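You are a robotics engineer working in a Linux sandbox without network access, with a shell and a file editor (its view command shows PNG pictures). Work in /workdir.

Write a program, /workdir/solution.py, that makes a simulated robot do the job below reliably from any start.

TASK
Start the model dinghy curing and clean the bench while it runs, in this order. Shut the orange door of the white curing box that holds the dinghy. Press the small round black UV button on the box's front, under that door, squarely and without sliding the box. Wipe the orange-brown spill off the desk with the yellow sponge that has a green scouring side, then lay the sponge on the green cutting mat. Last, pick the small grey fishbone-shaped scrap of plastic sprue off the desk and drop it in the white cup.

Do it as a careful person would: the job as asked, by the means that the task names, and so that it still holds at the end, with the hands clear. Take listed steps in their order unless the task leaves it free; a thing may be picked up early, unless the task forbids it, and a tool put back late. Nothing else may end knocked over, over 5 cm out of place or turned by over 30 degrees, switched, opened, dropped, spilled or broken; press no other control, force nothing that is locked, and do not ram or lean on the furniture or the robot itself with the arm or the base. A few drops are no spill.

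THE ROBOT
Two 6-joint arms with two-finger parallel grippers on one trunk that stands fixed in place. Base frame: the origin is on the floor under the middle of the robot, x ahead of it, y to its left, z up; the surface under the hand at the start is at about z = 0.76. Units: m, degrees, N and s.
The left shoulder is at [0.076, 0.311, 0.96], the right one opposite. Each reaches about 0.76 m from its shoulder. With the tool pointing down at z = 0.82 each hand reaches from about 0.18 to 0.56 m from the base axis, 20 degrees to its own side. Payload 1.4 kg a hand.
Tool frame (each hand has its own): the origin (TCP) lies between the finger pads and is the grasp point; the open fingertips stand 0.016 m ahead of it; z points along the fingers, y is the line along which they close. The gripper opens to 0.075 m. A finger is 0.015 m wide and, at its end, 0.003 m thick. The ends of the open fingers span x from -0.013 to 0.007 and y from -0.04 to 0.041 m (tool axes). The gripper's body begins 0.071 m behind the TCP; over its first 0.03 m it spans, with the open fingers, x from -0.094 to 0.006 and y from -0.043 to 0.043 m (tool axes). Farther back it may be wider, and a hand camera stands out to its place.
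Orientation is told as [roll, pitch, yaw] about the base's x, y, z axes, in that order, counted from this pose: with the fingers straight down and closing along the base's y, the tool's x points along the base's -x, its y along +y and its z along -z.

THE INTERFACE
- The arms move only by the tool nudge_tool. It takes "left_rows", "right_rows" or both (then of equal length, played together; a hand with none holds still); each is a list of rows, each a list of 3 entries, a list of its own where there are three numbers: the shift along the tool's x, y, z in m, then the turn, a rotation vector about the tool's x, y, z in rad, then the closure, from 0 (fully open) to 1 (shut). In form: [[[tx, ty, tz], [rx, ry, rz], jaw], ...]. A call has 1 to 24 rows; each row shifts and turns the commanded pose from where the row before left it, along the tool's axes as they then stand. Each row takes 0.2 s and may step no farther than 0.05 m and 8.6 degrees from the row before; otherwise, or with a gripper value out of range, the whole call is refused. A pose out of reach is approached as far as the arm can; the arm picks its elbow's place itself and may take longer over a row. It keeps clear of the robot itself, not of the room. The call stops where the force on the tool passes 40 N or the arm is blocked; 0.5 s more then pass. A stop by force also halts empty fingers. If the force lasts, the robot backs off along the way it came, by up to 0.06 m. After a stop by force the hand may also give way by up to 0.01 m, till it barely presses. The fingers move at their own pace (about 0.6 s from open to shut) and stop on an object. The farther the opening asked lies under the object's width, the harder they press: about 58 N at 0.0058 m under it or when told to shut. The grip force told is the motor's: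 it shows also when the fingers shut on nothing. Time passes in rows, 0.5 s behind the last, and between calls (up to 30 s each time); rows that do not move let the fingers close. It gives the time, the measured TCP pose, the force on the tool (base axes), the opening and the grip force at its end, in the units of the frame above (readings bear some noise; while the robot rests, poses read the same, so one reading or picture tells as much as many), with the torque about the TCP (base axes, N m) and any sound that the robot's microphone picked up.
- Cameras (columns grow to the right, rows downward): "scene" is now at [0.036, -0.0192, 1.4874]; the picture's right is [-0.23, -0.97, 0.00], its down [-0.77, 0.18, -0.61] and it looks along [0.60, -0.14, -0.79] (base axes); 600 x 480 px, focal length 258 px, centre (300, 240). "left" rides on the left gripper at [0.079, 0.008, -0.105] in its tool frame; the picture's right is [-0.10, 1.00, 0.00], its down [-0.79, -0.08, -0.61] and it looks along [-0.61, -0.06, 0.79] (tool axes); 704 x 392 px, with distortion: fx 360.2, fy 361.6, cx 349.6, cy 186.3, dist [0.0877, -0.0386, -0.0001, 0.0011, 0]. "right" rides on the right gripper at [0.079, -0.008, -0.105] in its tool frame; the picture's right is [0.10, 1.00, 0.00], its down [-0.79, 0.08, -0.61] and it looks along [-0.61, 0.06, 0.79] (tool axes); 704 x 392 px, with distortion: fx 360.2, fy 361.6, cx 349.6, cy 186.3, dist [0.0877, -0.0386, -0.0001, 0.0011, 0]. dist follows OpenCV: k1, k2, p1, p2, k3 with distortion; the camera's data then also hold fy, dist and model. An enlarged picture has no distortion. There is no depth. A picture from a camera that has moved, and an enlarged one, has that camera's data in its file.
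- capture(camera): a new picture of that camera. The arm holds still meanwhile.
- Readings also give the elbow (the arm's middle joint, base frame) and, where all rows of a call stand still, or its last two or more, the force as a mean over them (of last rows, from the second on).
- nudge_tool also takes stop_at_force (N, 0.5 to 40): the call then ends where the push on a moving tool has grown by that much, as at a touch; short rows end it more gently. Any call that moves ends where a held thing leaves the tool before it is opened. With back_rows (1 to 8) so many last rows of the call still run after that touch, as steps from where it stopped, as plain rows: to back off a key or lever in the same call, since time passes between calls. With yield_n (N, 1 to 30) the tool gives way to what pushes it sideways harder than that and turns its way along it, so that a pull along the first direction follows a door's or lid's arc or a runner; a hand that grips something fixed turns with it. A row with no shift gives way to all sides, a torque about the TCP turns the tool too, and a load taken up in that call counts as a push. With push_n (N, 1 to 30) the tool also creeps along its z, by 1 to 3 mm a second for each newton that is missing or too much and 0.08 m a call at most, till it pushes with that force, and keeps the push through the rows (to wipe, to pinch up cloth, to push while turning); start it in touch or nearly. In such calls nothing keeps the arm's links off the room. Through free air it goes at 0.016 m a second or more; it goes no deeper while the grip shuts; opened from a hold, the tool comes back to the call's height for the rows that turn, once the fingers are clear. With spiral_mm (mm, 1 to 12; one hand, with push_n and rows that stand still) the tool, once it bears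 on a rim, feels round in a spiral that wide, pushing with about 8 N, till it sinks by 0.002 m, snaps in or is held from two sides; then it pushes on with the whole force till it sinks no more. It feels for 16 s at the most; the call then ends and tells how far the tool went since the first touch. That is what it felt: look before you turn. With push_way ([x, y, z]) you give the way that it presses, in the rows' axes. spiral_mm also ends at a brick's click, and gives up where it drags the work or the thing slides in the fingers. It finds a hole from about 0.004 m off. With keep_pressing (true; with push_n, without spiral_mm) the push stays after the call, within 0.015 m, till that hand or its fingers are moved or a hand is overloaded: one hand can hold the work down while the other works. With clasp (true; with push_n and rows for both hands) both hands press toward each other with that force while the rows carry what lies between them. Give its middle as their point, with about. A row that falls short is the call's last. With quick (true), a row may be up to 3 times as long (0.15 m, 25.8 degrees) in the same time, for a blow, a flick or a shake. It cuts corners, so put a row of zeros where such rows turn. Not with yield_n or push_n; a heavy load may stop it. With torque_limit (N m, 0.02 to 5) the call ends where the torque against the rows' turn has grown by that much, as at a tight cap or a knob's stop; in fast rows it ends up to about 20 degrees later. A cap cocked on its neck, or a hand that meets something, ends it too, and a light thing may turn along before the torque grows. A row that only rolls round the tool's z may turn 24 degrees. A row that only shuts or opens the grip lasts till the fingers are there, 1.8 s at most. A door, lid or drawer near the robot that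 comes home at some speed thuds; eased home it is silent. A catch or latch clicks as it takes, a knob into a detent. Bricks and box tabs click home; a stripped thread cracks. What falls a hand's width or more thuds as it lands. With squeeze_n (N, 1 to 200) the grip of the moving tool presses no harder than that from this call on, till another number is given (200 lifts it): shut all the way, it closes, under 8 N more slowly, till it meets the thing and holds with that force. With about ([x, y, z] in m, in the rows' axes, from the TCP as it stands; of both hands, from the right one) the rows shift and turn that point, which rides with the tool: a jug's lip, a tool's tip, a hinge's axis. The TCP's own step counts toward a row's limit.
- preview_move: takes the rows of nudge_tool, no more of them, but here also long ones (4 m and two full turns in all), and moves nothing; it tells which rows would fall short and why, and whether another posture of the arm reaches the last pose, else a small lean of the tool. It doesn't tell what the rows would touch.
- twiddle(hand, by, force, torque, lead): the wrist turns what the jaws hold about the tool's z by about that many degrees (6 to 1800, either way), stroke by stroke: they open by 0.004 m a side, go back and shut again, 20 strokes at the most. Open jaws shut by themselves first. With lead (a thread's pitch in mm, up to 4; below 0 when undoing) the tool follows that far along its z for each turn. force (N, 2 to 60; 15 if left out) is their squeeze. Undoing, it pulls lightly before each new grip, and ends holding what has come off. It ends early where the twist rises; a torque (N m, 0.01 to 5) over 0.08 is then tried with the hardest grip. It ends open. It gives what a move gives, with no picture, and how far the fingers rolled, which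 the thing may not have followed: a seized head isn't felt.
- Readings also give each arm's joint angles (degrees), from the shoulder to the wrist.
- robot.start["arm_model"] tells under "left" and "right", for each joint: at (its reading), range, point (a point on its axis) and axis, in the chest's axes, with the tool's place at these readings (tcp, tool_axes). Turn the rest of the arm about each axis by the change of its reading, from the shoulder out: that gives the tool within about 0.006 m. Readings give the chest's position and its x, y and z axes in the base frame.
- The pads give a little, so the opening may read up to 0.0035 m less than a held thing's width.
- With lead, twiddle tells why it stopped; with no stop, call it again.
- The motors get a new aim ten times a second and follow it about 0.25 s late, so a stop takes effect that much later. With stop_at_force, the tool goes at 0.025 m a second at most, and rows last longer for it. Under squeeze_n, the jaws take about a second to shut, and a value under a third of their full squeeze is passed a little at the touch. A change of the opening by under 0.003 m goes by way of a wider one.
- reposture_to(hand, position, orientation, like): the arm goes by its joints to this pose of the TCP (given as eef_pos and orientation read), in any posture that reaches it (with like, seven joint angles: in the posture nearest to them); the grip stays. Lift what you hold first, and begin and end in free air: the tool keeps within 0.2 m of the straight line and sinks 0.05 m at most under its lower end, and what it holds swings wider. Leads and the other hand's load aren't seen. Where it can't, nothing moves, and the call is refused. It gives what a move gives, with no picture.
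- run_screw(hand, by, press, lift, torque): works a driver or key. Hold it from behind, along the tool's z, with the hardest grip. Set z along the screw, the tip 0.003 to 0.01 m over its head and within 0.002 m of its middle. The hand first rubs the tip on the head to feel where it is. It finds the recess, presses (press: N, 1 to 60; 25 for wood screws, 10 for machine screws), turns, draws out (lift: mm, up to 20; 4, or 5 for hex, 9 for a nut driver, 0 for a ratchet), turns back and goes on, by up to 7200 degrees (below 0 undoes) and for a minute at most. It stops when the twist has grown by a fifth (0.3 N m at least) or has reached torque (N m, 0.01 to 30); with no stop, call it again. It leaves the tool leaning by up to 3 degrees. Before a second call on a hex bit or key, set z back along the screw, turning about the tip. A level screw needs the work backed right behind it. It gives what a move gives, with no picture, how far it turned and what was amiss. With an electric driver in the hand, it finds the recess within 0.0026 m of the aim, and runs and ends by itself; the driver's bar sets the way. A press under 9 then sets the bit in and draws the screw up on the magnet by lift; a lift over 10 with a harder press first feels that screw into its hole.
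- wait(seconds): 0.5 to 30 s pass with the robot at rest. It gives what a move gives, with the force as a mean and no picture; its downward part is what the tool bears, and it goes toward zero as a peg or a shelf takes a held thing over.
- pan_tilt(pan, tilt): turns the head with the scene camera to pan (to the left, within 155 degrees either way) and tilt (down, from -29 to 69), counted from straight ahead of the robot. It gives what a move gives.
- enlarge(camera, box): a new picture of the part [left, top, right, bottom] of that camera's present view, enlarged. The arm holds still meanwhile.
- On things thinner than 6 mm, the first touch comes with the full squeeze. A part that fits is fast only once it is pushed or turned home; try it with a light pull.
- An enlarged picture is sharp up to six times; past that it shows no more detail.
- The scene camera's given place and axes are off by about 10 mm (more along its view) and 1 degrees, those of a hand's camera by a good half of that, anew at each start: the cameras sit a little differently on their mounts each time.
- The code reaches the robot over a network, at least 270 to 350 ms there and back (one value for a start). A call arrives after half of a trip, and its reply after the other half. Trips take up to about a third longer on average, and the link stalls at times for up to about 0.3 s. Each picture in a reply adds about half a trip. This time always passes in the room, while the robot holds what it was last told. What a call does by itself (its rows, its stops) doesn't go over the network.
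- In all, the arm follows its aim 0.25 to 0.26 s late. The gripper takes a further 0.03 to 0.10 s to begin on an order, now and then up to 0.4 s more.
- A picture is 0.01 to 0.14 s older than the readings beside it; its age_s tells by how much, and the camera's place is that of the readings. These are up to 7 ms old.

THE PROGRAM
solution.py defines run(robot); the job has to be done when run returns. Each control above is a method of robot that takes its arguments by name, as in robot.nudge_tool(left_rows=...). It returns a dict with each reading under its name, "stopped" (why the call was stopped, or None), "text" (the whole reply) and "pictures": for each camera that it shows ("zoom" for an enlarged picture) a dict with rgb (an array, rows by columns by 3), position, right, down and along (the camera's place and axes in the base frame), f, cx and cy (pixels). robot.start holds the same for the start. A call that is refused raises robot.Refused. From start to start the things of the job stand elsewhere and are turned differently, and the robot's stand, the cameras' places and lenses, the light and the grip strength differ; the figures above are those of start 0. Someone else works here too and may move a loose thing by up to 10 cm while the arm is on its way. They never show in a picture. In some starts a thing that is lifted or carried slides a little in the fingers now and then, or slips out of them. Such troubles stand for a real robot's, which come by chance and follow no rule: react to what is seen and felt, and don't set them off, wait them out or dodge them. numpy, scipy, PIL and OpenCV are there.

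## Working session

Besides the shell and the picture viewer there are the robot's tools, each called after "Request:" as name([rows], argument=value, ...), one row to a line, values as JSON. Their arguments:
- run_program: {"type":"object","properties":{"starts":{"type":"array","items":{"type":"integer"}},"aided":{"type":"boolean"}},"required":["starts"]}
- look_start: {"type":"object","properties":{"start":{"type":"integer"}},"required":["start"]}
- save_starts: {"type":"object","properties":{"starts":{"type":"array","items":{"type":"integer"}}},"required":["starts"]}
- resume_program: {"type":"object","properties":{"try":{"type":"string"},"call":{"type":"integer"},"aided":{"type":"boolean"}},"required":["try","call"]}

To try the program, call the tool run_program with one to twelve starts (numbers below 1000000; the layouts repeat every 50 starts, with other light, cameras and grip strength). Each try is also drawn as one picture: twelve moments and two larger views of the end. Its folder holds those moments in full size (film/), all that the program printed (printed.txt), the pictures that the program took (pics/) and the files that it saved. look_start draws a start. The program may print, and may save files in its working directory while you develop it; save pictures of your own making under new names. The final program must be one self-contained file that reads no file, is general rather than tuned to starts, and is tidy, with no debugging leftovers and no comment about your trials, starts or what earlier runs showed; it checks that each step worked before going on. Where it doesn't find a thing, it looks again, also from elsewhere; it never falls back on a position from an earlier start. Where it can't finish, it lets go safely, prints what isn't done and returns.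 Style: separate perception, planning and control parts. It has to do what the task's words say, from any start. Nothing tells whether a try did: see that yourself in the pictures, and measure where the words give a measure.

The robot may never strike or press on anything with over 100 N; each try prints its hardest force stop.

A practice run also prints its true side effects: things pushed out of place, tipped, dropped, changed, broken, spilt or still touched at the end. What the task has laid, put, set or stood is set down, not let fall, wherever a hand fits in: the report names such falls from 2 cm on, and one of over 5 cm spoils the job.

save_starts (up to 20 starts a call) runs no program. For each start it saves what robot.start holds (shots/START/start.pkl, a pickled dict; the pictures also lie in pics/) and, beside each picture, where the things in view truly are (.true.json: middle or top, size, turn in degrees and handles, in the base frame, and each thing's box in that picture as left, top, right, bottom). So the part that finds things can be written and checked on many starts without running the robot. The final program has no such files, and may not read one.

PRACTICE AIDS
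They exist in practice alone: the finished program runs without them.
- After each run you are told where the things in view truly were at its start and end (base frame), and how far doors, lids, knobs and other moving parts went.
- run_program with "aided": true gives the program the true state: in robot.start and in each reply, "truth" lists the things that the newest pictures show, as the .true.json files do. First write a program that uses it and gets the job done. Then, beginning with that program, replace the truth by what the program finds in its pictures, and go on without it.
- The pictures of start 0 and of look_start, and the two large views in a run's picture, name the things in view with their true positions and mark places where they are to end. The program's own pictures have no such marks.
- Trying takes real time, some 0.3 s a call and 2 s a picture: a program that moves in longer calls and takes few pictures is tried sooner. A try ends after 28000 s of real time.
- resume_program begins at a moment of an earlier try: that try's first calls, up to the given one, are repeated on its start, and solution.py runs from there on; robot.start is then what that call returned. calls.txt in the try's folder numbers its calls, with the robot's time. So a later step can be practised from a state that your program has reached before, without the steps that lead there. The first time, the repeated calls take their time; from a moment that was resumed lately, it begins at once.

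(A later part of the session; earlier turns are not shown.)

Request:
run_program(starts=[186,202,206,209,210,213,215,219,227,231,233,236])

```text
start 186: the program ran to its end; ended at 318 s after 168 calls; force stops 0; side effects: none; picture: runs/037_start186/film.png
truly, at the start (base frame, m): curing box door middle [0.616, 0.204, 0.881], turned to 50.0 degrees (shut 0.0, open 110.0); curing box start button middle [0.698, 0.105, 0.787], slid to -0.0 (shut 0.0, open 0.002); sponge middle [0.377, 0.009, 0.776]; work mat top [0.5, -0.23, 0.763], turned -90.0 degrees; scrap sprue middle [0.505, 0.243, 0.762], turned -117.0 degrees; mixing cup middle [0.475, 0.019, 0.79], turned 91.0 degrees; work mat middle [0.5, -0.23, 0.761], turned -90.0 degrees
truly, at the end (base frame, m): curing box door middle [0.696, 0.166, 0.881], turned to 0.0 degrees (shut 0.0, open 110.0); curing box start button middle [0.698, 0.105, 0.787], slid to -0.0 (shut 0.0, open 0.002); sponge middle [0.461, -0.155, 0.779]; work mat top [0.5, -0.23, 0.763], turned -90.0 degrees; scrap sprue middle [0.486, 0.019, 0.792], turned -162.0 degrees; mixing cup middle [0.477, 0.016, 0.79], turned 92.0 degrees
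truly, parts that move: curing box door turns from 0 (shut) to 110 (open) degrees: 50 at the start, -0 to 50 on the way, 0 at the end; curing box start button slides from 0 (shut) to 2 (open) mm: -0 at the start, -0 to 1.5 on the way, -0 at the end; parts scale tare button slides from 0 (shut) to 2 (open) mm: -0 at the start, -0 to -0 on the way, -0 at the end; charger start button slides from 0 (shut) to 2 (open) mm: -0 at the start, -0 to -0 on the way, -0 at the end
All done.

start 202: the program ran to its end; ended at 393 s after 212 calls; force stops 0; side effects: none; picture: runs/037_start202/film.png
truly, at the start (base frame, m): curing box door middle [0.566, 0.204, 0.881], turned to 50.0 degrees (shut 0.0, open 110.0); sponge middle [0.418, -0.001, 0.776]; scrap sprue middle [0.302, 0.269, 0.762], turned 111.0 degrees; mixing cup middle [0.503, 0.111, 0.79], turned -35.0 degrees; work mat middle [0.45, -0.23, 0.761], turned -90.0 degrees
truly, at the end (base frame, m): curing box door middle [0.645, 0.166, 0.881], turned to 0.0 degrees (shut 0.0, open 110.0); curing box start button middle [0.648, 0.105, 0.787], slid to -0.0 (shut 0.0, open 0.002); sponge middle [0.412, -0.15, 0.779]; work mat top [0.45, -0.23, 0.763], turned -90.0 degrees; scrap sprue middle [0.428, 0.105, 0.792], turned 159.0 degrees; mixing cup middle [0.42, 0.111, 0.79], turned -29.0 degrees; work mat middle [0.45, -0.23, 0.761], turned -90.0 degrees; spare rudder middle [0.4, -0.83, 0.762], turned -90.0 degrees
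truly, parts that move: curing box door turns from 0 (shut) to 110 (open) degrees: 50 at the start, -0 to 50 on the way, 0 at the end; curing box start button slides from 0 (shut) to 2 (open) mm: -0 at the start, -0 to 1.5 on the way, -0 at the end; charger start button slides from 0 (shut) to 2 (open) mm: -0 at the start, -0 to -0 on the way, -0 at the end; parts scale tare button slides from 0 (shut) to 2 (open) mm: -0 at the start, -0 to -0 on the way, -0 at the end
Trouble: the cup is not where it was
All done.

start 206: the program ran to its end; ended at 311 s after 166 calls; force stops 0; side effects: none; picture: runs/037_start206/film.png
truly, at the start (base frame, m): curing box door middle [0.566, 0.204, 0.881], turned to 50.0 degrees (shut 0.0, open 110.0); curing box start button middle [0.648, 0.105, 0.787], slid to -0.0 (shut 0.0, open 0.002); sponge middle [0.425, -0.016, 0.776]; work mat top [0.45, -0.23, 0.763], turned -90.0 degrees; scrap sprue middle [0.326, 0.258, 0.762], turned -132.0 degrees; mixing cup middle [0.602, 0.041, 0.79], turned 104.0 degrees; work mat middle [0.45, -0.23, 0.761], turned -90.0 degrees
truly, at the end (base frame, m): curing box door middle [0.646, 0.166, 0.881], turned to 0.0 degrees (shut 0.0, open 110.0); curing box start button middle [0.648, 0.105, 0.787], slid to -0.0 (shut 0.0, open 0.002); sponge middle [0.41, -0.153, 0.779]; work mat top [0.45, -0.23, 0.763], turned -90.0 degrees; scrap sprue middle [0.603, 0.041, 0.788], turned -63.0 degrees; mixing cup middle [0.604, 0.039, 0.79], turned 106.0 degrees; spare rudder middle [0.4, -0.83, 0.762], turned -90.0 degrees
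truly, parts that move: curing box door turns from 0 (shut) to 110 (open) degrees: 50 at the start, -0 to 50 on the way, 0 at the end; curing box start button slides from 0 (shut) to 2 (open) mm: -0 at the start, -0 to 1.5 on the way, -0 at the end; parts scale tare button slides from 0 (shut) to 2 (open) mm: -0 at the start, -0 to -0 on the way, -0 at the end; charger start button slides from 0 (shut) to 2 (open) mm: -0 at the start, -0 to -0 on the way, -0 at the end
All done.

start 209: the program ran to its end; ended at 294 s after 162 calls; force stops 0; side effects: none; picture: runs/037_start209/film.png
truly, at the start (base frame, m): curing box door middle [0.566, 0.204, 0.881], turned to 50.0 degrees (shut 0.0, open 110.0); sponge middle [0.318, -0.027, 0.776]; scrap sprue middle [0.432, 0.238, 0.762], turned 115.0 degrees; mixing cup middle [0.458, 0.029, 0.79], turned 5.0 degrees; work mat middle [0.45, -0.23, 0.761], turned -90.0 degrees
truly, at the end (base frame, m): curing box door middle [0.646, 0.166, 0.881], turned to 0.0 degrees (shut 0.0, open 110.0); curing box start button middle [0.648, 0.105, 0.787], slid to -0.0 (shut 0.0, open 0.002); sponge middle [0.451, -0.228, 0.779]; work mat top [0.45, -0.23, 0.763], turned -90.0 degrees; scrap sprue middle [0.462, 0.028, 0.788], turned 150.0 degrees; mixing cup middle [0.46, 0.029, 0.79], turned 5.0 degrees; spare rudder middle [0.4, -0.83, 0.762], turned -90.0 degrees; work mat middle [0.45, -0.23, 0.761], turned -90.0 degrees
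truly, parts that move: curing box door turns from 0 (shut) to 110 (open) degrees: 50 at the start, -0 to 50 on the way, 0 at the end; curing box start button slides from 0 (shut) to 2 (open) mm: -0 at the start, -0 to 1.5 on the way, -0 at the end; parts scale tare button slides from 0 (shut) to 2 (open) mm: -0 at the start, -0 to -0 on the way, -0 at the end; charger start button slides from 0 (shut) to 2 (open) mm: -0 at the start, -0 to -0 on the way, -0 at the end
All done.

start 210: the program ran to its end; ended at 285 s after 156 calls; force stops 0; side effects: none; picture: runs/037_start210/film.png
truly, at the start (base frame, m): curing box door middle [0.566, 0.154, 0.881], turned to 50.0 degrees (shut 0.0, open 110.0); curing box start button middle [0.648, 0.055, 0.787], slid to -0.0 (shut 0.0, open 0.002); sponge middle [0.32, -0.076, 0.776]; work mat top [0.45, -0.28, 0.763], turned -90.0 degrees; scrap sprue middle [0.524, 0.194, 0.762], turned -16.0 degrees; mixing cup middle [0.448, -0.001, 0.79], turned 128.0 degrees; work mat middle [0.45, -0.28, 0.761], turned -90.0 degrees
truly, at the end (base frame, m): curing box door middle [0.646, 0.116, 0.881], turned to 0.0 degrees (shut 0.0, open 110.0); sponge middle [0.454, -0.277, 0.779]; work mat top [0.45, -0.28, 0.763], turned -90.0 degrees; scrap sprue middle [0.445, -0.068, 0.788], turned -51.0 degrees; mixing cup middle [0.443, -0.066, 0.79], turned 127.0 degrees; work mat middle [0.45, -0.28, 0.761], turned -90.0 degrees
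truly, parts that move: curing box door turns from 0 (shut) to 110 (open) degrees: 50 at the start, -0 to 50 on the way, 0 at the end; curing box start button slides from 0 (shut) to 2 (open) mm: -0 at the start, -0 to 1.5 on the way, -0 at the end; parts scale tare button slides from 0 (shut) to 2 (open) mm: -0 at the start, -0 to -0 on the way, -0 at the end; charger start button slides from 0 (shut) to 2 (open) mm: -0 at the start, -0 to -0 on the way, -0 at the end
Trouble: the cup is not where it was
Trouble: the cup has been moved
All done.

start 213: the program ran to its end; ended at 320 s after 166 calls; force stops 0; side effects: none; picture: runs/037_start213/film.png
truly, at the start (base frame, m): curing box door middle [0.566, 0.254, 0.881], turned to 50.0 degrees (shut 0.0, open 110.0); sponge middle [0.367, 0.036, 0.776]; work mat top [0.45, -0.18, 0.763], turned -90.0 degrees; scrap sprue middle [0.492, 0.293, 0.762], turned -112.0 degrees; mixing cup middle [0.47, 0.015, 0.79], turned -49.0 degrees; work mat middle [0.45, -0.18, 0.761], turned -90.0 degrees
truly, at the end (base frame, m): curing box door middle [0.646, 0.216, 0.881], turned to 0.0 degrees (shut 0.0, open 110.0); sponge middle [0.418, -0.104, 0.779]; work mat top [0.45, -0.18, 0.763], turned -90.0 degrees; scrap sprue middle [0.476, 0.018, 0.788], turned -116.0 degrees; mixing cup middle [0.474, 0.016, 0.79], turned -47.0 degrees; spare rudder middle [0.4, -0.78, 0.762], turned -90.0 degrees
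truly, parts that move: curing box door turns from 0 (shut) to 110 (open) degrees: 50 at the start, -0 to 50 on the way, 0 at the end; curing box start button slides from 0 (shut) to 2 (open) mm: -0 at the start, -0 to 1.5 on the way, -0 at the end; parts scale tare button slides from 0 (shut) to 2 (open) mm: -0 at the start, -0 to -0 on the way, -0 at the end; charger start button slides from 0 (shut) to 2 (open) mm: -0 at the start, -0 to -0 on the way, -0 at the end
All done.

start 215: the program ran to its end; ended at 356 s after 183 calls; force stops 0; side effects: sprue is still touched; picture: runs/037_start215/film.png
truly, at the start (base frame, m): curing box door middle [0.566, 0.254, 0.881], turned to 50.0 degrees (shut 0.0, open 110.0); sponge middle [0.321, 0.019, 0.776]; work mat top [0.45, -0.18, 0.763], turned -90.0 degrees; scrap sprue middle [0.524, 0.278, 0.762], turned 6.0 degrees; mixing cup middle [0.48, 0.091, 0.79], turned -3.0 degrees; work mat middle [0.45, -0.18, 0.761], turned -90.0 degrees
truly, at the end (base frame, m): curing box door middle [0.646, 0.216, 0.881], turned to 0.0 degrees (shut 0.0, open 110.0); curing box start button middle [0.648, 0.155, 0.787], slid to -0.0 (shut 0.0, open 0.002); sponge middle [0.41, -0.1, 0.779]; work mat top [0.45, -0.18, 0.763], turned -90.0 degrees; scrap sprue middle [0.194, 0.482, 1.003], turned 49.0 degrees; mixing cup middle [0.483, 0.092, 0.79], turned -3.0 degrees; spare rudder middle [0.4, -0.78, 0.762], turned -90.0 degrees
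truly, parts that move: curing box door turns from 0 (shut) to 110 (open) degrees: 50 at the start, -0 to 50 on the way, 0 at the end; curing box start button slides from 0 (shut) to 2 (open) mm: -0 at the start, -0 to 1.5 on the way, -0 at the end; parts scale tare button slides from 0 (shut) to 2 (open) mm: -0 at the start, -0 to -0 on the way, -0 at the end; charger start button slides from 0 (shut) to 2 (open) mm: -0 at the start, -0 to -0 on the way, -0 at the end
Trouble: the cup is not where it was
Trouble: the sprue was missed
Trouble: not found: sprue
Not done: drop the sprue in the cup

start 219: the program ran to its end; ended at 365 s after 193 calls; force stops 0; side effects: none; picture: runs/037_start219/film.png
truly, at the start (base frame, m): curing box door middle [0.566, 0.204, 0.881], turned to 50.0 degrees (shut 0.0, open 110.0); curing box start button middle [0.648, 0.105, 0.787], slid to -0.0 (shut 0.0, open 0.002); sponge middle [0.415, -0.03, 0.776]; work mat top [0.45, -0.23, 0.763], turned -90.0 degrees; scrap sprue middle [0.506, 0.217, 0.762], turned -153.0 degrees; mixing cup middle [0.462, 0.096, 0.79], turned 18.0 degrees; work mat middle [0.45, -0.23, 0.761], turned -90.0 degrees
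truly, at the end (base frame, m): curing box door middle [0.646, 0.166, 0.881], turned to 0.0 degrees (shut 0.0, open 110.0); curing box start button middle [0.648, 0.105, 0.787], slid to -0.0 (shut 0.0, open 0.002); sponge middle [0.451, -0.223, 0.779]; work mat top [0.45, -0.23, 0.763], turned -90.0 degrees; scrap sprue middle [0.507, 0.148, 0.794], turned -13.0 degrees; mixing cup middle [0.521, 0.144, 0.79], turned 20.0 degrees; spare rudder middle [0.4, -0.83, 0.762], turned -90.0 degrees; work mat middle [0.45, -0.23, 0.761], turned -90.0 degrees
truly, parts that move: curing box door turns from 0 (shut) to 110 (open) degrees: 50 at the start, -0 to 50 on the way, 0 at the end; curing box start button slides from 0 (shut) to 2 (open) mm: -0 at the start, -0 to 1.5 on the way, -0 at the end; parts scale tare button slides from 0 (shut) to 2 (open) mm: -0 at the start, -0 to -0 on the way, -0 at the end; charger start button slides from 0 (shut) to 2 (open) mm: -0 at the start, -0 to -0 on the way, -0 at the end
Trouble: the cup has been moved
All done.

start 227: the program ran to its end; ended at 321 s after 167 calls; force stops 0; side effects: none; picture: runs/037_start227/film.png
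truly, at the start (base frame, m): curing box door middle [0.566, 0.154, 0.881], turned to 50.0 degrees (shut 0.0, open 110.0); sponge middle [0.286, -0.048, 0.776]; work mat top [0.45, -0.28, 0.763], turned -90.0 degrees; scrap sprue middle [0.471, 0.214, 0.762], turned 150.0 degrees; mixing cup middle [0.463, 0.046, 0.79], turned 50.0 degrees; work mat middle [0.45, -0.28, 0.761], turned -90.0 degrees
truly, at the end (base frame, m): curing box door middle [0.646, 0.116, 0.881], turned to 0.0 degrees (shut 0.0, open 110.0); curing box start button middle [0.648, 0.055, 0.787], slid to -0.0 (shut 0.0, open 0.002); sponge middle [0.453, -0.279, 0.779]; work mat top [0.45, -0.28, 0.763], turned -90.0 degrees; scrap sprue middle [0.453, 0.039, 0.793], turned 9.0 degrees; mixing cup middle [0.464, 0.046, 0.79], turned 50.0 degrees; work mat middle [0.45, -0.28, 0.761], turned -90.0 degrees
truly, parts that move: curing box door turns from 0 (shut) to 110 (open) degrees: 50 at the start, -0 to 50 on the way, 0 at the end; curing box start button slides from 0 (shut) to 2 (open) mm: -0 at the start, -0 to 1.5 on the way, -0 at the end; parts scale tare button slides from 0 (shut) to 2 (open) mm: -0 at the start, -0 to -0 on the way, -0 at the end; charger start button slides from 0 (shut) to 2 (open) mm: -0 at the start, -0 to -0 on the way, -0 at the end
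All done.

start 231: the program ran to its end; ended at 381 s after 199 calls; force stops 0; side effects: mixing cup was pushed out of place; picture: runs/037_start231/film.png
truly, at the start (base frame, m): curing box door middle [0.566, 0.204, 0.881], turned to 50.0 degrees (shut 0.0, open 110.0); sponge middle [0.291, -0.018, 0.776]; scrap sprue middle [0.305, 0.24, 0.762], turned 117.0 degrees; mixing cup middle [0.462, 0.075, 0.79], turned -91.0 degrees; work mat middle [0.45, -0.23, 0.761], turned -90.0 degrees
truly, at the end (base frame, m): curing box door middle [0.646, 0.166, 0.881], turned to 0.0 degrees (shut 0.0, open 110.0); curing box start button middle [0.648, 0.105, 0.787], slid to -0.0 (shut 0.0, open 0.002); sponge middle [0.406, 0.102, 0.776]; work mat top [0.45, -0.23, 0.763], turned -90.0 degrees; scrap sprue middle [0.502, 0.082, 0.793], turned -163.0 degrees; mixing cup middle [0.49, 0.078, 0.79], turned -123.0 degrees; spare rudder middle [0.4, -0.83, 0.762], turned -90.0 degrees; work mat middle [0.45, -0.23, 0.761], turned -90.0 degrees
truly, parts that move: curing box door turns from 0 (shut) to 110 (open) degrees: 50 at the start, -0 to 50 on the way, 0 at the end; curing box start button slides from 0 (shut) to 2 (open) mm: -0 at the start, -0 to 1.5 on the way, -0 at the end; parts scale tare button slides from 0 (shut) to 2 (open) mm: -0 at the start, -0 to -0 on the way, -0 at the end; charger start button slides from 0 (shut) to 2 (open) mm: -0 at the start, -0 to -0 on the way, -0 at the end
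Trouble: the cup has been moved
Trouble: not found: sponge
Not done: wipe the spill and lay the sponge on the mat

start 233: the program ran to its end; ended at 291 s after 156 calls; force stops 0; side effects: none; picture: runs/037_start233/film.png
truly, at the start (base frame, m): curing box door middle [0.616, 0.254, 0.881], turned to 50.0 degrees (shut 0.0, open 110.0); curing box start button middle [0.698, 0.155, 0.787], slid to -0.0 (shut 0.0, open 0.002); sponge middle [0.405, 0.079, 0.776]; work mat top [0.5, -0.18, 0.763], turned -90.0 degrees; scrap sprue middle [0.416, 0.287, 0.762], turned -159.0 degrees; mixing cup middle [0.582, 0.087, 0.79], turned 91.0 degrees; work mat middle [0.5, -0.18, 0.761], turned -90.0 degrees
truly, at the end (base frame, m): curing box door middle [0.696, 0.216, 0.881], turned to 0.0 degrees (shut 0.0, open 110.0); curing box start button middle [0.698, 0.155, 0.787], slid to -0.0 (shut 0.0, open 0.002); sponge middle [0.46, -0.105, 0.779]; work mat top [0.5, -0.18, 0.763], turned -90.0 degrees; scrap sprue middle [0.575, 0.075, 0.793], turned 59.0 degrees; mixing cup middle [0.586, 0.082, 0.79], turned 102.0 degrees; spare rudder middle [0.45, -0.78, 0.762], turned -90.0 degrees
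truly, parts that move: curing box door turns from 0 (shut) to 110 (open) degrees: 50 at the start, -0 to 50 on the way, 0 at the end; curing box start button slides from 0 (shut) to 2 (open) mm: -0 at the start, -0 to 1.2 on the way, -0 at the end; parts scale tare button slides from 0 (shut) to 2 (open) mm: -0 at the start, -0 to -0 on the way, -0 at the end; charger start button slides from 0 (shut) to 2 (open) mm: -0 at the start, -0 to -0 on the way, -0 at the end
All done.

start 236: the program ran to its end; ended at 312 s after 165 calls; force stops 0; side effects: none; picture: runs/037_start236/film.png
truly, at the start (base frame, m): curing box door middle [0.616, 0.204, 0.881], turned to 50.0 degrees (shut 0.0, open 110.0); curing box start button middle [0.698, 0.105, 0.787], slid to -0.0 (shut 0.0, open 0.002); sponge middle [0.377, 0.009, 0.776]; work mat top [0.5, -0.23, 0.763], turned -90.0 degrees; scrap sprue middle [0.505, 0.243, 0.762], turned -117.0 degrees; mixing cup middle [0.475, 0.019, 0.79], turned 91.0 degrees; work mat middle [0.5, -0.23, 0.761], turned -90.0 degrees
truly, at the end (base frame, m): curing box door middle [0.696, 0.166, 0.881], turned to 0.0 degrees (shut 0.0, open 110.0); curing box start button middle [0.698, 0.105, 0.787], slid to -0.0 (shut 0.0, open 0.002); sponge middle [0.464, -0.158, 0.779]; work mat top [0.5, -0.23, 0.763], turned -90.0 degrees; scrap sprue middle [0.478, 0.013, 0.788], turned 172.0 degrees; mixing cup middle [0.476, 0.013, 0.79], turned 93.0 degrees
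truly, parts that move: curing box door turns from 0 (shut) to 110 (open) degrees: 50 at the start, -0 to 50 on the way, 0 at the end; curing box start button slides from 0 (shut) to 2 (open) mm: -0 at the start, -0 to 1.5 on the way, -0 at the end; parts scale tare button slides from 0 (shut) to 2 (open) mm: -0 at the start, -0 to -0 on the way, -0 at the end; charger start button slides from 0 (shut) to 2 (open) mm: -0 at the start, -0 to -0 on the way, -0 at the end
All done.
```

```bash
cd /workdir && cat src/c_plan.py
```

```text
# =============================================================================
# Planning
# =============================================================================

FINGER_SPHERES = 6


def hand_spheres(opening):
    """(x, y, z, radius) in the tool frame; the first FINGER_SPHERES are the fingers' ends."""
    finger = [(0.003, 0.002, 0.012, 0.004), (-0.002, 0.003, 0.0, 0.007), (-0.006, 0.005, -0.015, 0.010),
              (-0.010, 0.010, -0.032, 0.014), (-0.016, 0.014, -0.052, 0.018),
              (-0.045, 0.014, -0.066, 0.016), (-0.078, 0.014, -0.068, 0.016)]
    fingers = [(x, side * (opening / 2 + y), z, radius) for x, y, z, radius in finger for side in (-1, 1)]
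    plate = [(x, y, -0.084, 0.017) for x in (-0.081, -0.044, -0.007) for y in (-0.031, 0.0, 0.031)]
    barrel = [(-0.044, 0.0, z, 0.034) for z in (-0.115, -0.145, -0.175, -0.205)]
    camera = [(0.005, 0.0, -0.12, 0.012), (0.03, 0.0, -0.118, 0.012), (0.055, 0.0, -0.116, 0.012),
              (0.087, 0.0, -0.115, 0.024)]
    return fingers + plate + barrel + camera


def arm_spheres(arm, joints, opening, load=()):
    """Centres (posture, sphere, 3) and radii of spheres that cover hand, load and forearm."""
    tool, elbow, pitch_motor, yaw_motor = arm.links(np.nan_to_num(joints))
    hand = np.array(hand_spheres(opening) + list(load))
    centres = np.einsum("nij,sj->nsi", tool[:, :3, :3], hand[:, :3]) + tool[:, None, :3, 3]
    forearm = [elbow + part * (pitch_motor - elbow) for part in np.linspace(0.0, 1.0, 5)]
    return np.concatenate([centres, np.stack(forearm + [yaw_motor], 1)], 1), np.r_[hand[:, 3], [0.045] * 5, 0.04]


@dataclass
class Solid:
    """An obstacle: a cuboid between two corners of a frame, or an upright cylinder within them."""
    name: str
    frame: np.ndarray
    low: tuple
    high: tuple
    round: bool = False

    def distance(self, points):
        low, high = np.array(self.low), np.array(self.high)
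        local = (points - self.frame[:3, 3]) @ self.frame[:3, :3] - (low + high) / 2
        beyond = np.abs(local) - (high - low) / 2
        if self.round:
            beyond[..., 0] = beyond[..., 1] = np.hypot(local[..., 0], local[..., 1]) - high[0]
            beyond = beyond[..., 1:]
        return np.linalg.norm(np.maximum(beyond, 0), axis=-1) + np.minimum(beyond.max(-1), 0)


@dataclass
class Bench:
    """What is known of the things on the desk."""
    mat: np.ndarray = None
    box: np.ndarray = None
    door_angle: float = 0.0
    cup: np.ndarray = None
    sponge: np.ndarray = None
    sprue: np.ndarray = None
    spill: np.ndarray = field(default_factory=lambda: np.zeros((0, 3)))
    tried_grasps: list = field(default_factory=list)

    def staleness(self, grasps):
        """A cost for each grasp that grows with the number of tries that ones like it have had."""
        cost = np.zeros(np.shape(grasps)[:-2])
        for tried in self.tried_grasps:
            difference = np.abs(grasps - tried)
            cost += 0.008 * ((difference[..., :3, 3].max(-1) < 0.015) & (difference.max((-2, -1)) < 0.22))
        return cost

    def is_over_desk(self, points):
        """Within the stretch of desk between the near side of the mat and the front and left side of the box."""
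        return ((points[..., 0] > self.mat[0, 3] - MAT_SIZE[0] / 2 - 0.03) & (points[..., 0] < self.box[0, 3])
                & (points[..., 1] < self.box[1, 3] + BOX_SIZE[1] / 2))

    def solids(self, without=()):
        solids = [Solid("desk", on_desk(0, 0), (-1, -2, -1), (2, 2, 0))]
        if self.box is not None:
            door, (depth, width, height) = door_pose(self.box, self.door_angle), BOX_SIZE
            solids += [Solid("box", self.box, (0, -width / 2, 0), (depth, width / 2, height)),
                       Solid("back row", self.box, (0.06, -2, 0), (1, 0, 0.12)),
                       Solid("door", door, (-0.003, -DOOR_WIDTH, DOOR_BOTTOM), (0.003, 0, height)),
                       Solid("handle", door, (-0.034, -0.186, 0.08), (0, -0.172, 0.16))]
        if self.cup is not None:
            solids.append(cup_solid(self.cup))
        if self.sponge is not None:
            solids.append(Solid("sponge", self.sponge, SPONGE_SIZE * [-0.5, -0.5, 0], SPONGE_SIZE * [0.5, 0.5, 1]))
        return [solid for solid in solids if solid.name not in without]


def cup_solid(cup):
    return Solid("cup", cup, (-CUP_RADIUS, -CUP_RADIUS, 0), (CUP_RADIUS, CUP_RADIUS, CUP_HEIGHT), round=True)


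def clearance(arm, joints, solids, opening, load=(), touching=()):
    """Least gap to the solids for each posture. The fingers' ends may meet those named in touching.

    The robot guards its own stand by the joints as read, so that gap is taken without the calibration.
    """
    stand = Solid("stand", np.eye(4), (-1, -STAND_CORNER[1], 0), STAND_CORNER)
    as_read, radii = arm_spheres(Arm(arm.side), joints, opening, load)
    least = (stand.distance(as_read) - radii).min(1)
    centres = arm_spheres(arm, joints, opening, load)[0]
    for solid in solids:
        gaps = solid.distance(centres) - radii
        least = np.minimum(least, gaps[:, FINGER_SPHERES if solid.name in touching else 0:].min(1))
    return np.where(arm.slack(joints) > 1.0, least, -1.0)


def joint_line(start, end, step=3.0):
    count = max(int(np.ceil(np.abs(end - start).max() / step)), 1)
    return start + np.arange(1, count + 1)[:, None] / count * (end - start)


def plan_transit(arm, start, goal, solids, opening, load=(), wanted=0.035):
    """Joint path to a goal pose through free air, by way of poses above, behind or beside its ends if need be."""
    def detours(joints):
        pose = arm.pose(joints)
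        back = -direction(arm.heading_to(pose[:3, 3]))
        shifts = [rise * UP + retreat * back for rise in (0.0, 0.05, 0.1, 0.16) for retreat in (0.0, 0.07, 0.15)]
        shifts += [rise * UP + 0.1 * (back + side * np.cross(UP, back)) for rise in (0.03, 0.12) for side in (-1, 1)]
        found = arm.joints(shifted(pose, np.array(shifts[1:])))
        return [joints] + list(found[arm.slack(found) > 2.0])

    end = arm.joints(goal)
    if arm.slack(end)[0] < 1.0:
        raise Trouble("a pose is out of reach")
    at_ends = clearance(arm, np.array([start, end]), solids, opening, load)
    best, best_lack = None, np.inf
    routes = [np.array([start, first, last, end]) for first in detours(start) for last in detours(end)]
    for route in sorted(routes, key=lambda stops: np.abs(np.diff(stops, axis=0)).sum()):
        path = np.vstack([joint_line(a, b) for a, b in zip(route, route[1:]) if np.abs(a - b).max() > 1e-6]
                         or [end])
        tips = arm.pose(path)[:, :3, 3]
        needed = np.minimum.reduce([np.full(len(path), wanted),
                                    at_ends[0] + 0.2 * np.linalg.norm(tips - arm.pose(start)[:3, 3], axis=1),
                                    at_ends[1] + 0.2 * np.linalg.norm(tips - goal[:3, 3], axis=1)])
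        lack = (needed - clearance(arm, path, solids, opening, load)).max()
        if lack < best_lack:
            best, best_lack = path, lack
        if lack < 0.003:
            break
    if best_lack > 0.02:
        raise Trouble("no free way for the arm")
    return best


def rest_pose(arm):
    """Beside the robot, out of the head camera's view of the work."""
    return arm.pose(np.array([55.0 * arm.side, -2.0, 98.0, 72.0, 0.0, 0.0]))


def overview_pose(arm, middle, turn):
    """High over the desk, with middle just beyond the fingertips in the hand camera's picture."""
    poses = tool_pose(middle, arm.heading_to(middle) + turn, [5.0, 12.0, 19.0, 26.0], tool_point=(-0.155, 0.0, 0.29))
    return poses[np.argmax(np.minimum(arm.slack(arm.joints(poses)), 8.0))]


def room(arm, ways, solids, opening, load=(), touching=()):
    """For each way (a row of poses), the least room to spare: gap to the solids, or reach in hand."""
    joints = arm.joints(ways.reshape(-1, 4, 4))
    spare = np.minimum(clearance(arm, joints, solids, opening, load, touching), 0.002 * arm.slack(joints))
    return spare.reshape(ways.shape[:-2]).min(-1)


def drawn_back(pose, distance, aside=0.0):
    """The pose moved back along its fingers, and aside toward its camera."""
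    return pose @ rigid(np.eye(3), [aside, 0.0, -distance])


def approach(grasp):
    """Poses to look from, first from farther and then from near by, and the grasp itself."""
    return np.stack([drawn_back(grasp, 0.07, 0.015), drawn_back(grasp, 0.04, 0.004), grasp], -3)


def plan_withdrawal(arm, tool, solids, opening):
    """A pose back and up from the tool's, as far as reach and room allow."""
    ends = [shifted(drawn_back(tool, back), rise * UP)
            for back, rise in ((0.06, 0.02), (0.05, 0.0), (0.02, 0.04), (0.0, 0.05), (0.02, 0.0))]
    spare = [room(arm, between(tool, end, 0.012), solids, opening) for end in ends]
    return ends[np.argmax(np.minimum(spare, max(spare) - 0.002))]


def options(*axes):
    return grid(*axes).reshape(-1, len(axes)).T


def hidden_part(arm, joints, load, eye, points):
    """For each posture, the share of the points that the arm hides from the eye."""
    centres, radii = arm_spheres(arm, joints, FULL_OPENING, load)
    sights = (points - eye) / np.linalg.norm(points - eye, axis=1, keepdims=True)
    squared_miss = ((centres - eye) ** 2).sum(-1, keepdims=True) - ((centres - eye) @ sights.T) ** 2
    return (squared_miss < (radii[:, None] + 0.01) ** 2).any(1).mean(1)


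def plan_step_aside(arm, bench, tool, load, eye, points):
    """A pose near the tool's, as high and still over the desk, that lets the eye see the points."""
    here = tool[:3, 3]
    xs, ys, turns = options(np.arange(-0.18, 0.19, 0.03), np.arange(-0.27, 0.28, 0.03), [0.0, -40.0, 40.0])
    poses = rigid(rotation("z", turns[:, None]) @ tool[:3, :3], here + np.c_[xs, ys, 0 * xs])
    solids = bench.solids(without=("desk", "sponge"))
    usable = bench.is_over_desk(poses[:, :3, 3]) & (room(arm, poses[:, None], solids, 0.06, load) > 0.012)
    cost = hidden_part(arm, arm.joints(poses), load, eye, points) + 0.2 * np.hypot(xs, ys) + 1e-4 * np.abs(turns)
    return poses[np.argmin(np.where(usable, cost, np.inf))] if usable.any() else tool


# ---- Door and button ----------------------------------------------------------

DOOR_SHUT, DOOR_WIDE = 2.0, 92.0
PRESS_ROLLS = (90.0, -90.0)


def door_push_pose(box, angle):
    """Shut fingertips on the outer face of the door, between hinge and handle."""
    point = apply(door_pose(box, angle), [-0.004, -0.13, 0.14])
    return tool_pose(point, yaw_of(box) - 10.0 - 0.3 * angle, 55.0, tool_point=FINGERTIP)


def door_pull_pose(box, angle):
    """Shut fingertips hooked over the door's top edge, on its inner face."""
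    point = apply(door_pose(box, angle), [0.02, -0.165, BOX_SIZE[2] - 0.026])
    return tool_pose(point, yaw_of(box) - 20.0, 40.0, tool_point=FINGERTIP)


def door_way(pose_at, box, start, end):
    count = int(np.ceil(abs(start - end) / 4.0)) + 1
    return np.array([pose_at(box, angle) for angle in np.linspace(start, end, max(count, 2))])


def press_pose(box, roll, gap, rise=0.0, aside=0.0):
    """Shut fingertips that far in front of the button, the fingers as level as the desk allows."""
    pose = tool_pose(apply(box, BUTTON + [-gap, 0.0, rise]), yaw_of(box), 72.0, roll, tool_point=FINGERTIP)
    return drawn_back(pose, 0.0, aside)


def button_views(box, roll):
    """Poses to look at the button from, with the fingers well beside it in the picture."""
    return [press_pose(box, roll, 0.046, 0.012, aside) for aside in (-0.02, -0.04, 0.0)]


def press_way(box, roll):
    """Poses to start from, to look from twice, and at the touch."""
    return np.array([press_pose(box, roll, 0.065, 0.025, -0.015), button_views(box, roll)[0],
                     press_pose(box, roll, 0.026), press_pose(box, roll, 0.0)])


def plan_press(arm, bench):
    """The roll of the hand that leaves most room for the press."""
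    solids = bench.solids(without=("box", "door", "handle", "desk"))
    return max(PRESS_ROLLS, key=lambda roll: min(room(arm, press_way(bench.box, roll), solids, 0.0), 0.02))


# ---- The cup ------------------------------------------------------------------

CUP_GRIP_HEIGHT, CUP_LIFT = 0.047, 0.008


def cup_gap(centres, radii, places):
    """Gap between spheres and a cup at each of the places."""
    distances = cup_solid(np.eye(4)).distance(centres.reshape(-1, 3) - places[:, None])
    return (distances.reshape(len(places), -1, len(radii)) - radii).min((1, 2))


def cup_gap_to_start(arm, bench, places):
    """Room that a cup at each of the places leaves for shutting the door and pressing the button."""
    edge = np.array([apply(door_pose(bench.box, angle), [0.0, -reach, DOOR_BOTTOM])
                     for angle in np.arange(0.0, bench.door_angle + 3.0, 3.0)
                     for reach in np.linspace(0.02, DOOR_WIDTH, 10)])
    presses = [cup_gap(*arm_spheres(arm, arm.joints(press_way(bench.box, roll)), 0.0), places) for roll in PRESS_ROLLS]
    return np.minimum(cup_gap(edge, np.array([0.003]), places), np.max(presses, axis=0))


def flat_gap(bench, points):
    """Distance along the desk from points to the flat things: mat, sprue and spill."""
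    mat = Solid("mat", bench.mat, MAT_SIZE * [-0.5, -0.5, 0], MAT_SIZE * [0.5, 0.5, 1])
    gaps = [mat.distance(points)]
    if bench.sprue is not None:
        gaps.append(np.linalg.norm(points - bench.sprue[:3, 3], axis=-1) - SPRUE_LENGTH / 2)
    if len(bench.spill):
        gaps.append(np.linalg.norm(points[..., None, :] - bench.spill[::4], axis=-1).min(-1))
    return np.min(gaps, axis=0)


def free_cup_places(bench):
    """Places on bare desk between the robot, the mat and the box where the cup may stand for a while."""
    places = spots(bench.cup[:3, 3], 0.24, 0.015).reshape(-1, 3)
    inside = bench.is_over_desk(places + [-0.04, 0.04, 0.0]) & bench.is_over_desk(places)
    inside &= flat_gap(bench, places) > CUP_RADIUS + 0.005
    gaps = [solid.distance(places + 0.03 * UP) for solid in bench.solids(without=("desk", "cup"))]
    return places[inside & (np.min(gaps, axis=0) > CUP_RADIUS + 0.03)]


def cup_places_that_allow(plan, arms, bench):
    """A few free places for the cup, near its present one, with which the plan succeeds."""
    places = free_cup_places(bench)
    found = []
    for _ in range(16):
        if len(found) == 3 or not len(places):
            break
        place = places[np.argmin(np.abs(np.linalg.norm(places - bench.cup[:3, 3], axis=1) - 0.07))]
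        places = places[np.linalg.norm(places - place, axis=1) > 0.05]
        if plan(arms, replace(bench, cup=on_desk(*place[:2]))) is not None:
            found.append(place)
    return np.array(found)


def track_costs(bench, places):
    """What speaks against carrying the cup low and straight to each place: distance, and things in the way."""
    start = bench.cup[:3, 3]
    tracks = start + np.linspace(0.0, 1.0, 13)[:, None] * (places - start)[:, None]
    gaps = np.min([solid.distance(tracks + height * UP) for height in (0.02, 0.06)
                   for solid in bench.solids(without=("desk", "cup"))], axis=0) - CUP_RADIUS
    from_ends = np.linalg.norm(tracks[:, :, None] - tracks[:, None, [0, -1]], axis=-1)
    needed = np.minimum(0.012, (gaps[:, None, [0, -1]] - 0.001 + 0.15 * from_ends).min(-1))
    over_flat = np.clip(CUP_FOOT_RADIUS - flat_gap(bench, tracks), 0.0, 0.005)
    return 0.04 * np.linalg.norm(places - start, axis=1) + (2 * np.maximum(needed - gaps, 0.0) + over_flat).max(1)


def carried(pose, pivot, shift, turn):
    """The pose after what it holds has been shifted, and turned about the upright through pivot."""
    return on_desk(*(pivot + shift)[:2], turn) @ np.linalg.inv(on_desk(*pivot[:2])) @ pose


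def plan_cup_move(arms, bench, places, turns, place_costs):
    """The arm, the grasp, and the place and turn for the cup, chosen from those given; the first turn is preferred."""
    if not len(places):
        raise DeadEnd("there is no free place for the cup")
    start, solids, costs = bench.cup[:3, 3], bench.solids(without=("cup",)), track_costs(bench, places) + place_costs
    headings, tilts = options(np.arange(0.0, 360.0, 10.0), [0.0, 12.0, 24.0, 34.0, 43.0, 50.0, 55.0])
    grasps = tool_pose(start + CUP_GRIP_HEIGHT * UP, headings, tilts)
    best, best_merit = None, -0.025
    for arm in arms:
        picking = np.minimum(room(arm, approach(grasps), solids, FULL_OPENING), 0.018)
        drawback = 5e-5 * tilts + bench.staleness(grasps) + 0.003 * (arm is not arms[0])
        chosen = np.argsort(drawback - picking)[:30]
        for index, turn in itertools.product(np.argsort(costs), turns):
            cost = drawback[chosen] + costs[index] + 5e-5 * abs(turn - turns[0])
            if (picking[chosen] - cost).max() <= best_merit:
                continue
            stages = [carried(grasps[chosen], start, part * (places[index] - start), part * turn)
                      for part in (0.25, 0.5, 0.75, 1.0)]
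            ways = np.concatenate([np.stack(stages[:-1], 1), approach(stages[-1])], 1)
            spare = np.minimum(picking[chosen], room(arm, ways, solids, FULL_OPENING))
            merit = np.where(spare > 0.002, spare - cost, -np.inf)
            if merit.max() > best_merit:
                best, best_merit = (arm, grasps[chosen[np.argmax(merit)]], places[index], turn), merit.max()
    if best is None:
        raise DeadEnd("there is no room to move the cup")
    return best


# ---- The sponge ---------------------------------------------------------------

SPONGE_GRIP_HEIGHT, SPONGE_LIFT = 0.026, 0.022


def sponge_load(held):
    return [(*apply(held, [x, y, 0.018]), 0.02) for x in (-0.03, 0.0, 0.03) for y in (-0.015, 0.015)]


def wipe_strokes(spill, yaw):
    """Sponge poses, to and fro broadside, that pass over all of the spill."""
    frame = on_desk(0.0, 0.0, yaw)
    local = apply(np.linalg.inv(frame), spill)[:, :2]
    low, high = local.min(0), local.max(0)
    middle = (low + high) / 2
    spread = np.maximum((high - low) / 2 + [-0.017, 0.003], [0.01, 0.033])
    corners = [(-1, -1), (-1, 1), (1, 1), (1, -1), (0, -1), (0, 1)]
    return np.array([frame @ on_desk(*(middle + corner * spread), z=0.0) for corner in corners])


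def plan_wipe(arm, bench, held):
    """The strokes that leave most room to the arm and to the things nearby, and that room."""
    strokes = np.array([wipe_strokes(bench.spill, yaw) for yaw in np.arange(0.0, 360.0, 15.0)])
    tools = strokes @ np.linalg.inv(held)
    solids = bench.solids(without=("sponge", "desk"))
    spare = room(arm, np.concatenate([tools, shifted(tools[:, ::5], 0.04 * UP)], 1), solids, 0.06, sponge_load(held))
    merit = np.minimum(spare, 0.025)
    if bench.sprue is not None:
        local = np.abs((np.linalg.inv(strokes) @ bench.sprue)[..., :2, 3]) - SPONGE_SIZE[:2] / 2
        merit += 0.2 * np.minimum(np.linalg.norm(np.maximum(local, 0.0), axis=-1).min(1), 0.045)
    best = np.argmax(merit - 1e-5 * np.abs(np.nan_to_num(arm.joints(tools[:, 0])[:, 5])))
    return strokes[best], spare[best]


def plan_laying(arm, bench, held):
    """The sponge's pose well inside the mat that leaves the arm most room, and that room.

    If the arm can't get there, it is a pose beside the mat, from where the other arm can take over.
    """
    xs, ys, yaws = options([-0.04, 0.0, 0.04], [-0.08, -0.04, 0.0, 0.04, 0.08, 0.2], np.arange(0.0, 360.0, 20.0))
    poses = bench.mat @ rigid(rotation("z", yaws[:, None]), np.c_[xs, ys, 0 * xs + MAT_SIZE[2]])
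    tools = poses @ np.linalg.inv(held)
    ways = np.stack([tools, shifted(tools, 0.04 * UP), drawn_back(tools, 0.06)], 1)
    spare = room(arm, ways, bench.solids(without=("sponge", "desk")), FULL_OPENING, sponge_load(held))
    spare = np.minimum(spare, np.where(ys > MAT_SIZE[1] / 2, 0.006, 0.02))
    if bench.sprue is not None:
        spare[np.linalg.norm((poses - bench.sprue)[:, :2, 3], axis=1) < 0.09] = -1.0
    cost = 0.05 * np.minimum(np.hypot(xs, ys), 0.09) + 1e-5 * np.abs(np.nan_to_num(arm.joints(tools)[:, 5]))
    best = np.argmax(spare - cost)
    return poses[best], spare[best]


def plan_low_carry(arm, bench, held, start, end):
    """Tool poses that take the sponge level from start to end, as low and direct as there is room for."""
    solids, pivot, shift = bench.solids(without=("sponge", "desk")), start[:3, 3], end[:3, 3] - start[:3, 3]
    turn = (yaw_of(end) - yaw_of(start) + 180.0) % 360.0 - 180.0
    parts = np.linspace(0.0, 1.0, 17)
    bulges = np.sin(np.pi * parts)[:, None] * np.cross(UP, shift) / max(np.linalg.norm(shift), 1e-6)
    best, best_merit = None, -np.inf
    for height, bulge, whole_turn in itertools.product((SPONGE_LIFT, 0.045, 0.08), np.linspace(-0.12, 0.12, 7),
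                                                       (turn, turn - 360.0 * np.sign(turn))):
        way = np.array([shifted(carried(start, pivot, part * shift + bulge * aside, part * whole_turn), height * UP)
                        for part, aside in zip(parts, bulges)]) @ np.linalg.inv(held)
        spare = room(arm, way, solids, 0.06, sponge_load(held))
        merit = min(spare, 0.015) - 0.08 * height - 0.02 * abs(bulge) - 1e-6 * abs(whole_turn)
        if spare > 0.0 and merit > best_merit:
            best, best_merit = way, merit
    if best is None:
        raise Trouble("there is no way to carry the sponge")
    return best


def plan_sponge_grasp(arms, bench):
    """An arm and a grasp across the sponge with which it can also wipe and reach the mat; None if there is none."""
    best, best_merit = None, -np.inf
    for arm, end, tilt in itertools.product(arms, (0.0, 180.0), (0, 10, -10, 20, -20, 28, -28, 36, 45)):
        grasp = bench.sponge @ tool_pose(SPONGE_GRIP_HEIGHT * UP, end, tilt)
        held = np.linalg.inv(grasp) @ bench.sponge
        spare = room(arm, approach(grasp), bench.solids(without=("sponge",)), FULL_OPENING, touching=("desk",))
        if spare > 0.002:
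            spare = min(spare, plan_laying(arm, bench, held)[1], 0.016)
        if spare > 0.002 and len(bench.spill):
            spare = min(spare, plan_wipe(arm, bench, held)[1])
        merit = spare - 1e-4 * abs(tilt) - 0.002 * (arm is not arms[0]) - bench.staleness(grasp)
        if spare > 0.005 and merit > best_merit:
            best, best_merit = (arm, grasp), merit
    return best


# ---- The sprue ----------------------------------------------------------------

SPRUE_OPENING = 0.044


def sprue_load(held):
    return [(*apply(held, [x, 0.0, 0.002]), 0.013) for x in (-RIB_SPACING, 0.0, RIB_SPACING)]


def drop_ways(cup, held, headings, tilts):
    """Tool poses that slide the held sprue end first into the cup's mouth."""
    mouth = cup[:3, 3] + CUP_HEIGHT * UP
    low_end = np.sign(held[0, 0])
    poses = [tool_pose(mouth + rise * UP, headings, tilts, tool_point=apply(held, [low_end * along, 0.0, 0.002]))
             for rise, along in ((0.04, 0.02), (0.012, 0.02), (0.0, 0.002))]
    return np.stack(poses, -3)


def plan_drop(arm, bench, held):
    """The way into the cup, with the sprue hanging as steeply as there is room for, and that room."""
    headings, tilts = options(arm.heading_to(bench.cup[:3, 3]) + np.arange(-60.0, 61.0, 10.0),
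                              np.arange(35.0, 81.0, 5.0))
    ways = drop_ways(bench.cup, held, headings, tilts)
    steepness = np.degrees(np.arcsin(np.abs((ways[:, 0] @ held)[:, 2, 0])))
    spare = room(arm, ways, bench.solids(without=("cup",)), SPRUE_OPENING)
    spare = np.where(steepness > 44.0, np.minimum(spare, 0.02), -1.0)
    best = np.argmax(spare + 4e-4 * np.minimum(steepness, 62.0) - 2e-5 * np.abs(headings - np.median(headings)))
    return ways[best], spare[best]


def plan_cup_view(arm, bench, held, drop, side):
    """Near the drop pose and turned much like it, with the cup beside the sprue in the hand camera's picture."""
    heading = np.degrees(np.arctan2(drop[1, 2], drop[0, 2]))
    poses = np.concatenate([tool_pose(bench.cup[:3, 3] + CUP_HEIGHT / 2 * UP, heading, [45.0, 38.0, 30.0, 52.0],
                                      tool_point=(-0.016, side * aside, 0.1)) for aside in (0.055, -0.055, 0.0)])
    spare = room(arm, poses[:, None], bench.solids(), SPRUE_OPENING, sprue_load(held))
    return poses[np.argmax(np.minimum(spare, 0.016))]


def plan_look_into_cup(arm, bench):
    """As steep a view of the cup's mouth as there is room for; None if there is none."""
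    mouth = bench.cup[:3, 3] + CUP_HEIGHT * UP
    turns, tilts, rolls = options([0.0, -30.0, 30.0], np.arange(-10.0, 51.0, 5.0), [0.0, -50.0, 50.0, -100.0, 100.0])
    poses = tool_pose(mouth, arm.heading_to(mouth) + turns, tilts, rolls, tool_point=(0.0, 0.0, 0.1))
    usable = room(arm, poses[:, None], bench.solids(), FULL_OPENING) > 0.016
    camera_heights = (poses @ [*HAND_CAMERA, 1.0])[:, 2]
    return poses[np.argmax(np.where(usable, camera_heights, 0.0))] if usable.any() else None


def plan_sprue_grasp(arms, bench):
    """An arm that also reaches the cup, and a grasp on the tips of an end rib; None if there is none."""
    best, best_merit = None, -np.inf
    for arm, end, tilt in itertools.product(arms, (0.0, 180.0), (0.0, 8.0, -8.0, 16.0, -16.0, 24.0)):
        grasp = bench.sprue @ on_desk(0.0, 0.0, end, z=0.0) @ tool_pose(RIB_SPACING * direction(0.0), 0.0, tilt,
                                                                        tool_point=PAD_END)
        spare = min(room(arm, approach(grasp), bench.solids(), SPRUE_OPENING, touching=("desk",)), 0.012)
        if spare > 0.002:
            spare = min(spare, plan_drop(arm, bench, np.linalg.inv(grasp) @ bench.sprue)[1])
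        merit = spare - 3e-4 * abs(tilt) - 0.002 * (arm is not arms[0]) - bench.staleness(grasp)
        if spare > 0.002 and merit > best_merit:
            best, best_merit = (arm, grasp), merit
    return best


def plan_sprue_drag(arms, bench):
    """An arm, a pose with its fingertips on the sprue, and a shift toward the robot that keeps clear of the cup."""
    place = bench.sprue[:3, 3]
    headings, tilts = options(np.arange(0.0, 360.0, 15.0), [10.0, 20.0, 30.0, 38.0])
    touches = tool_pose(place, headings, tilts, tool_point=FINGERTIP)
    best, best_merit = None, -np.inf
    for arm, veer in itertools.product(arms, (0.0, -35.0, 35.0)):
        shift = -0.08 * direction(arm.heading_to(place) + veer)
        track = place + np.outer([0.5, 1.0], shift)
        if bench.is_over_desk(track).all() and cup_solid(bench.cup).distance(track).min() > SPRUE_LENGTH / 2:
            ways = np.concatenate([approach(shifted(touches, part * shift)) for part in (0.0, 0.5, 1.0)], 1)
            spare = np.minimum(room(arm, ways, bench.solids(), SPRUE_OPENING, touching=("desk",)), 0.014)
            merit = np.where(spare > 0.002, spare - 5e-5 * (tilts + abs(veer)) - bench.staleness(touches), -np.inf)
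            if merit.max() > best_merit:
                best, best_merit = (arm, touches[np.argmax(merit)], shift), merit.max()
    if best is None:
        raise DeadEnd("the sprue is out of reach")
    return best
```

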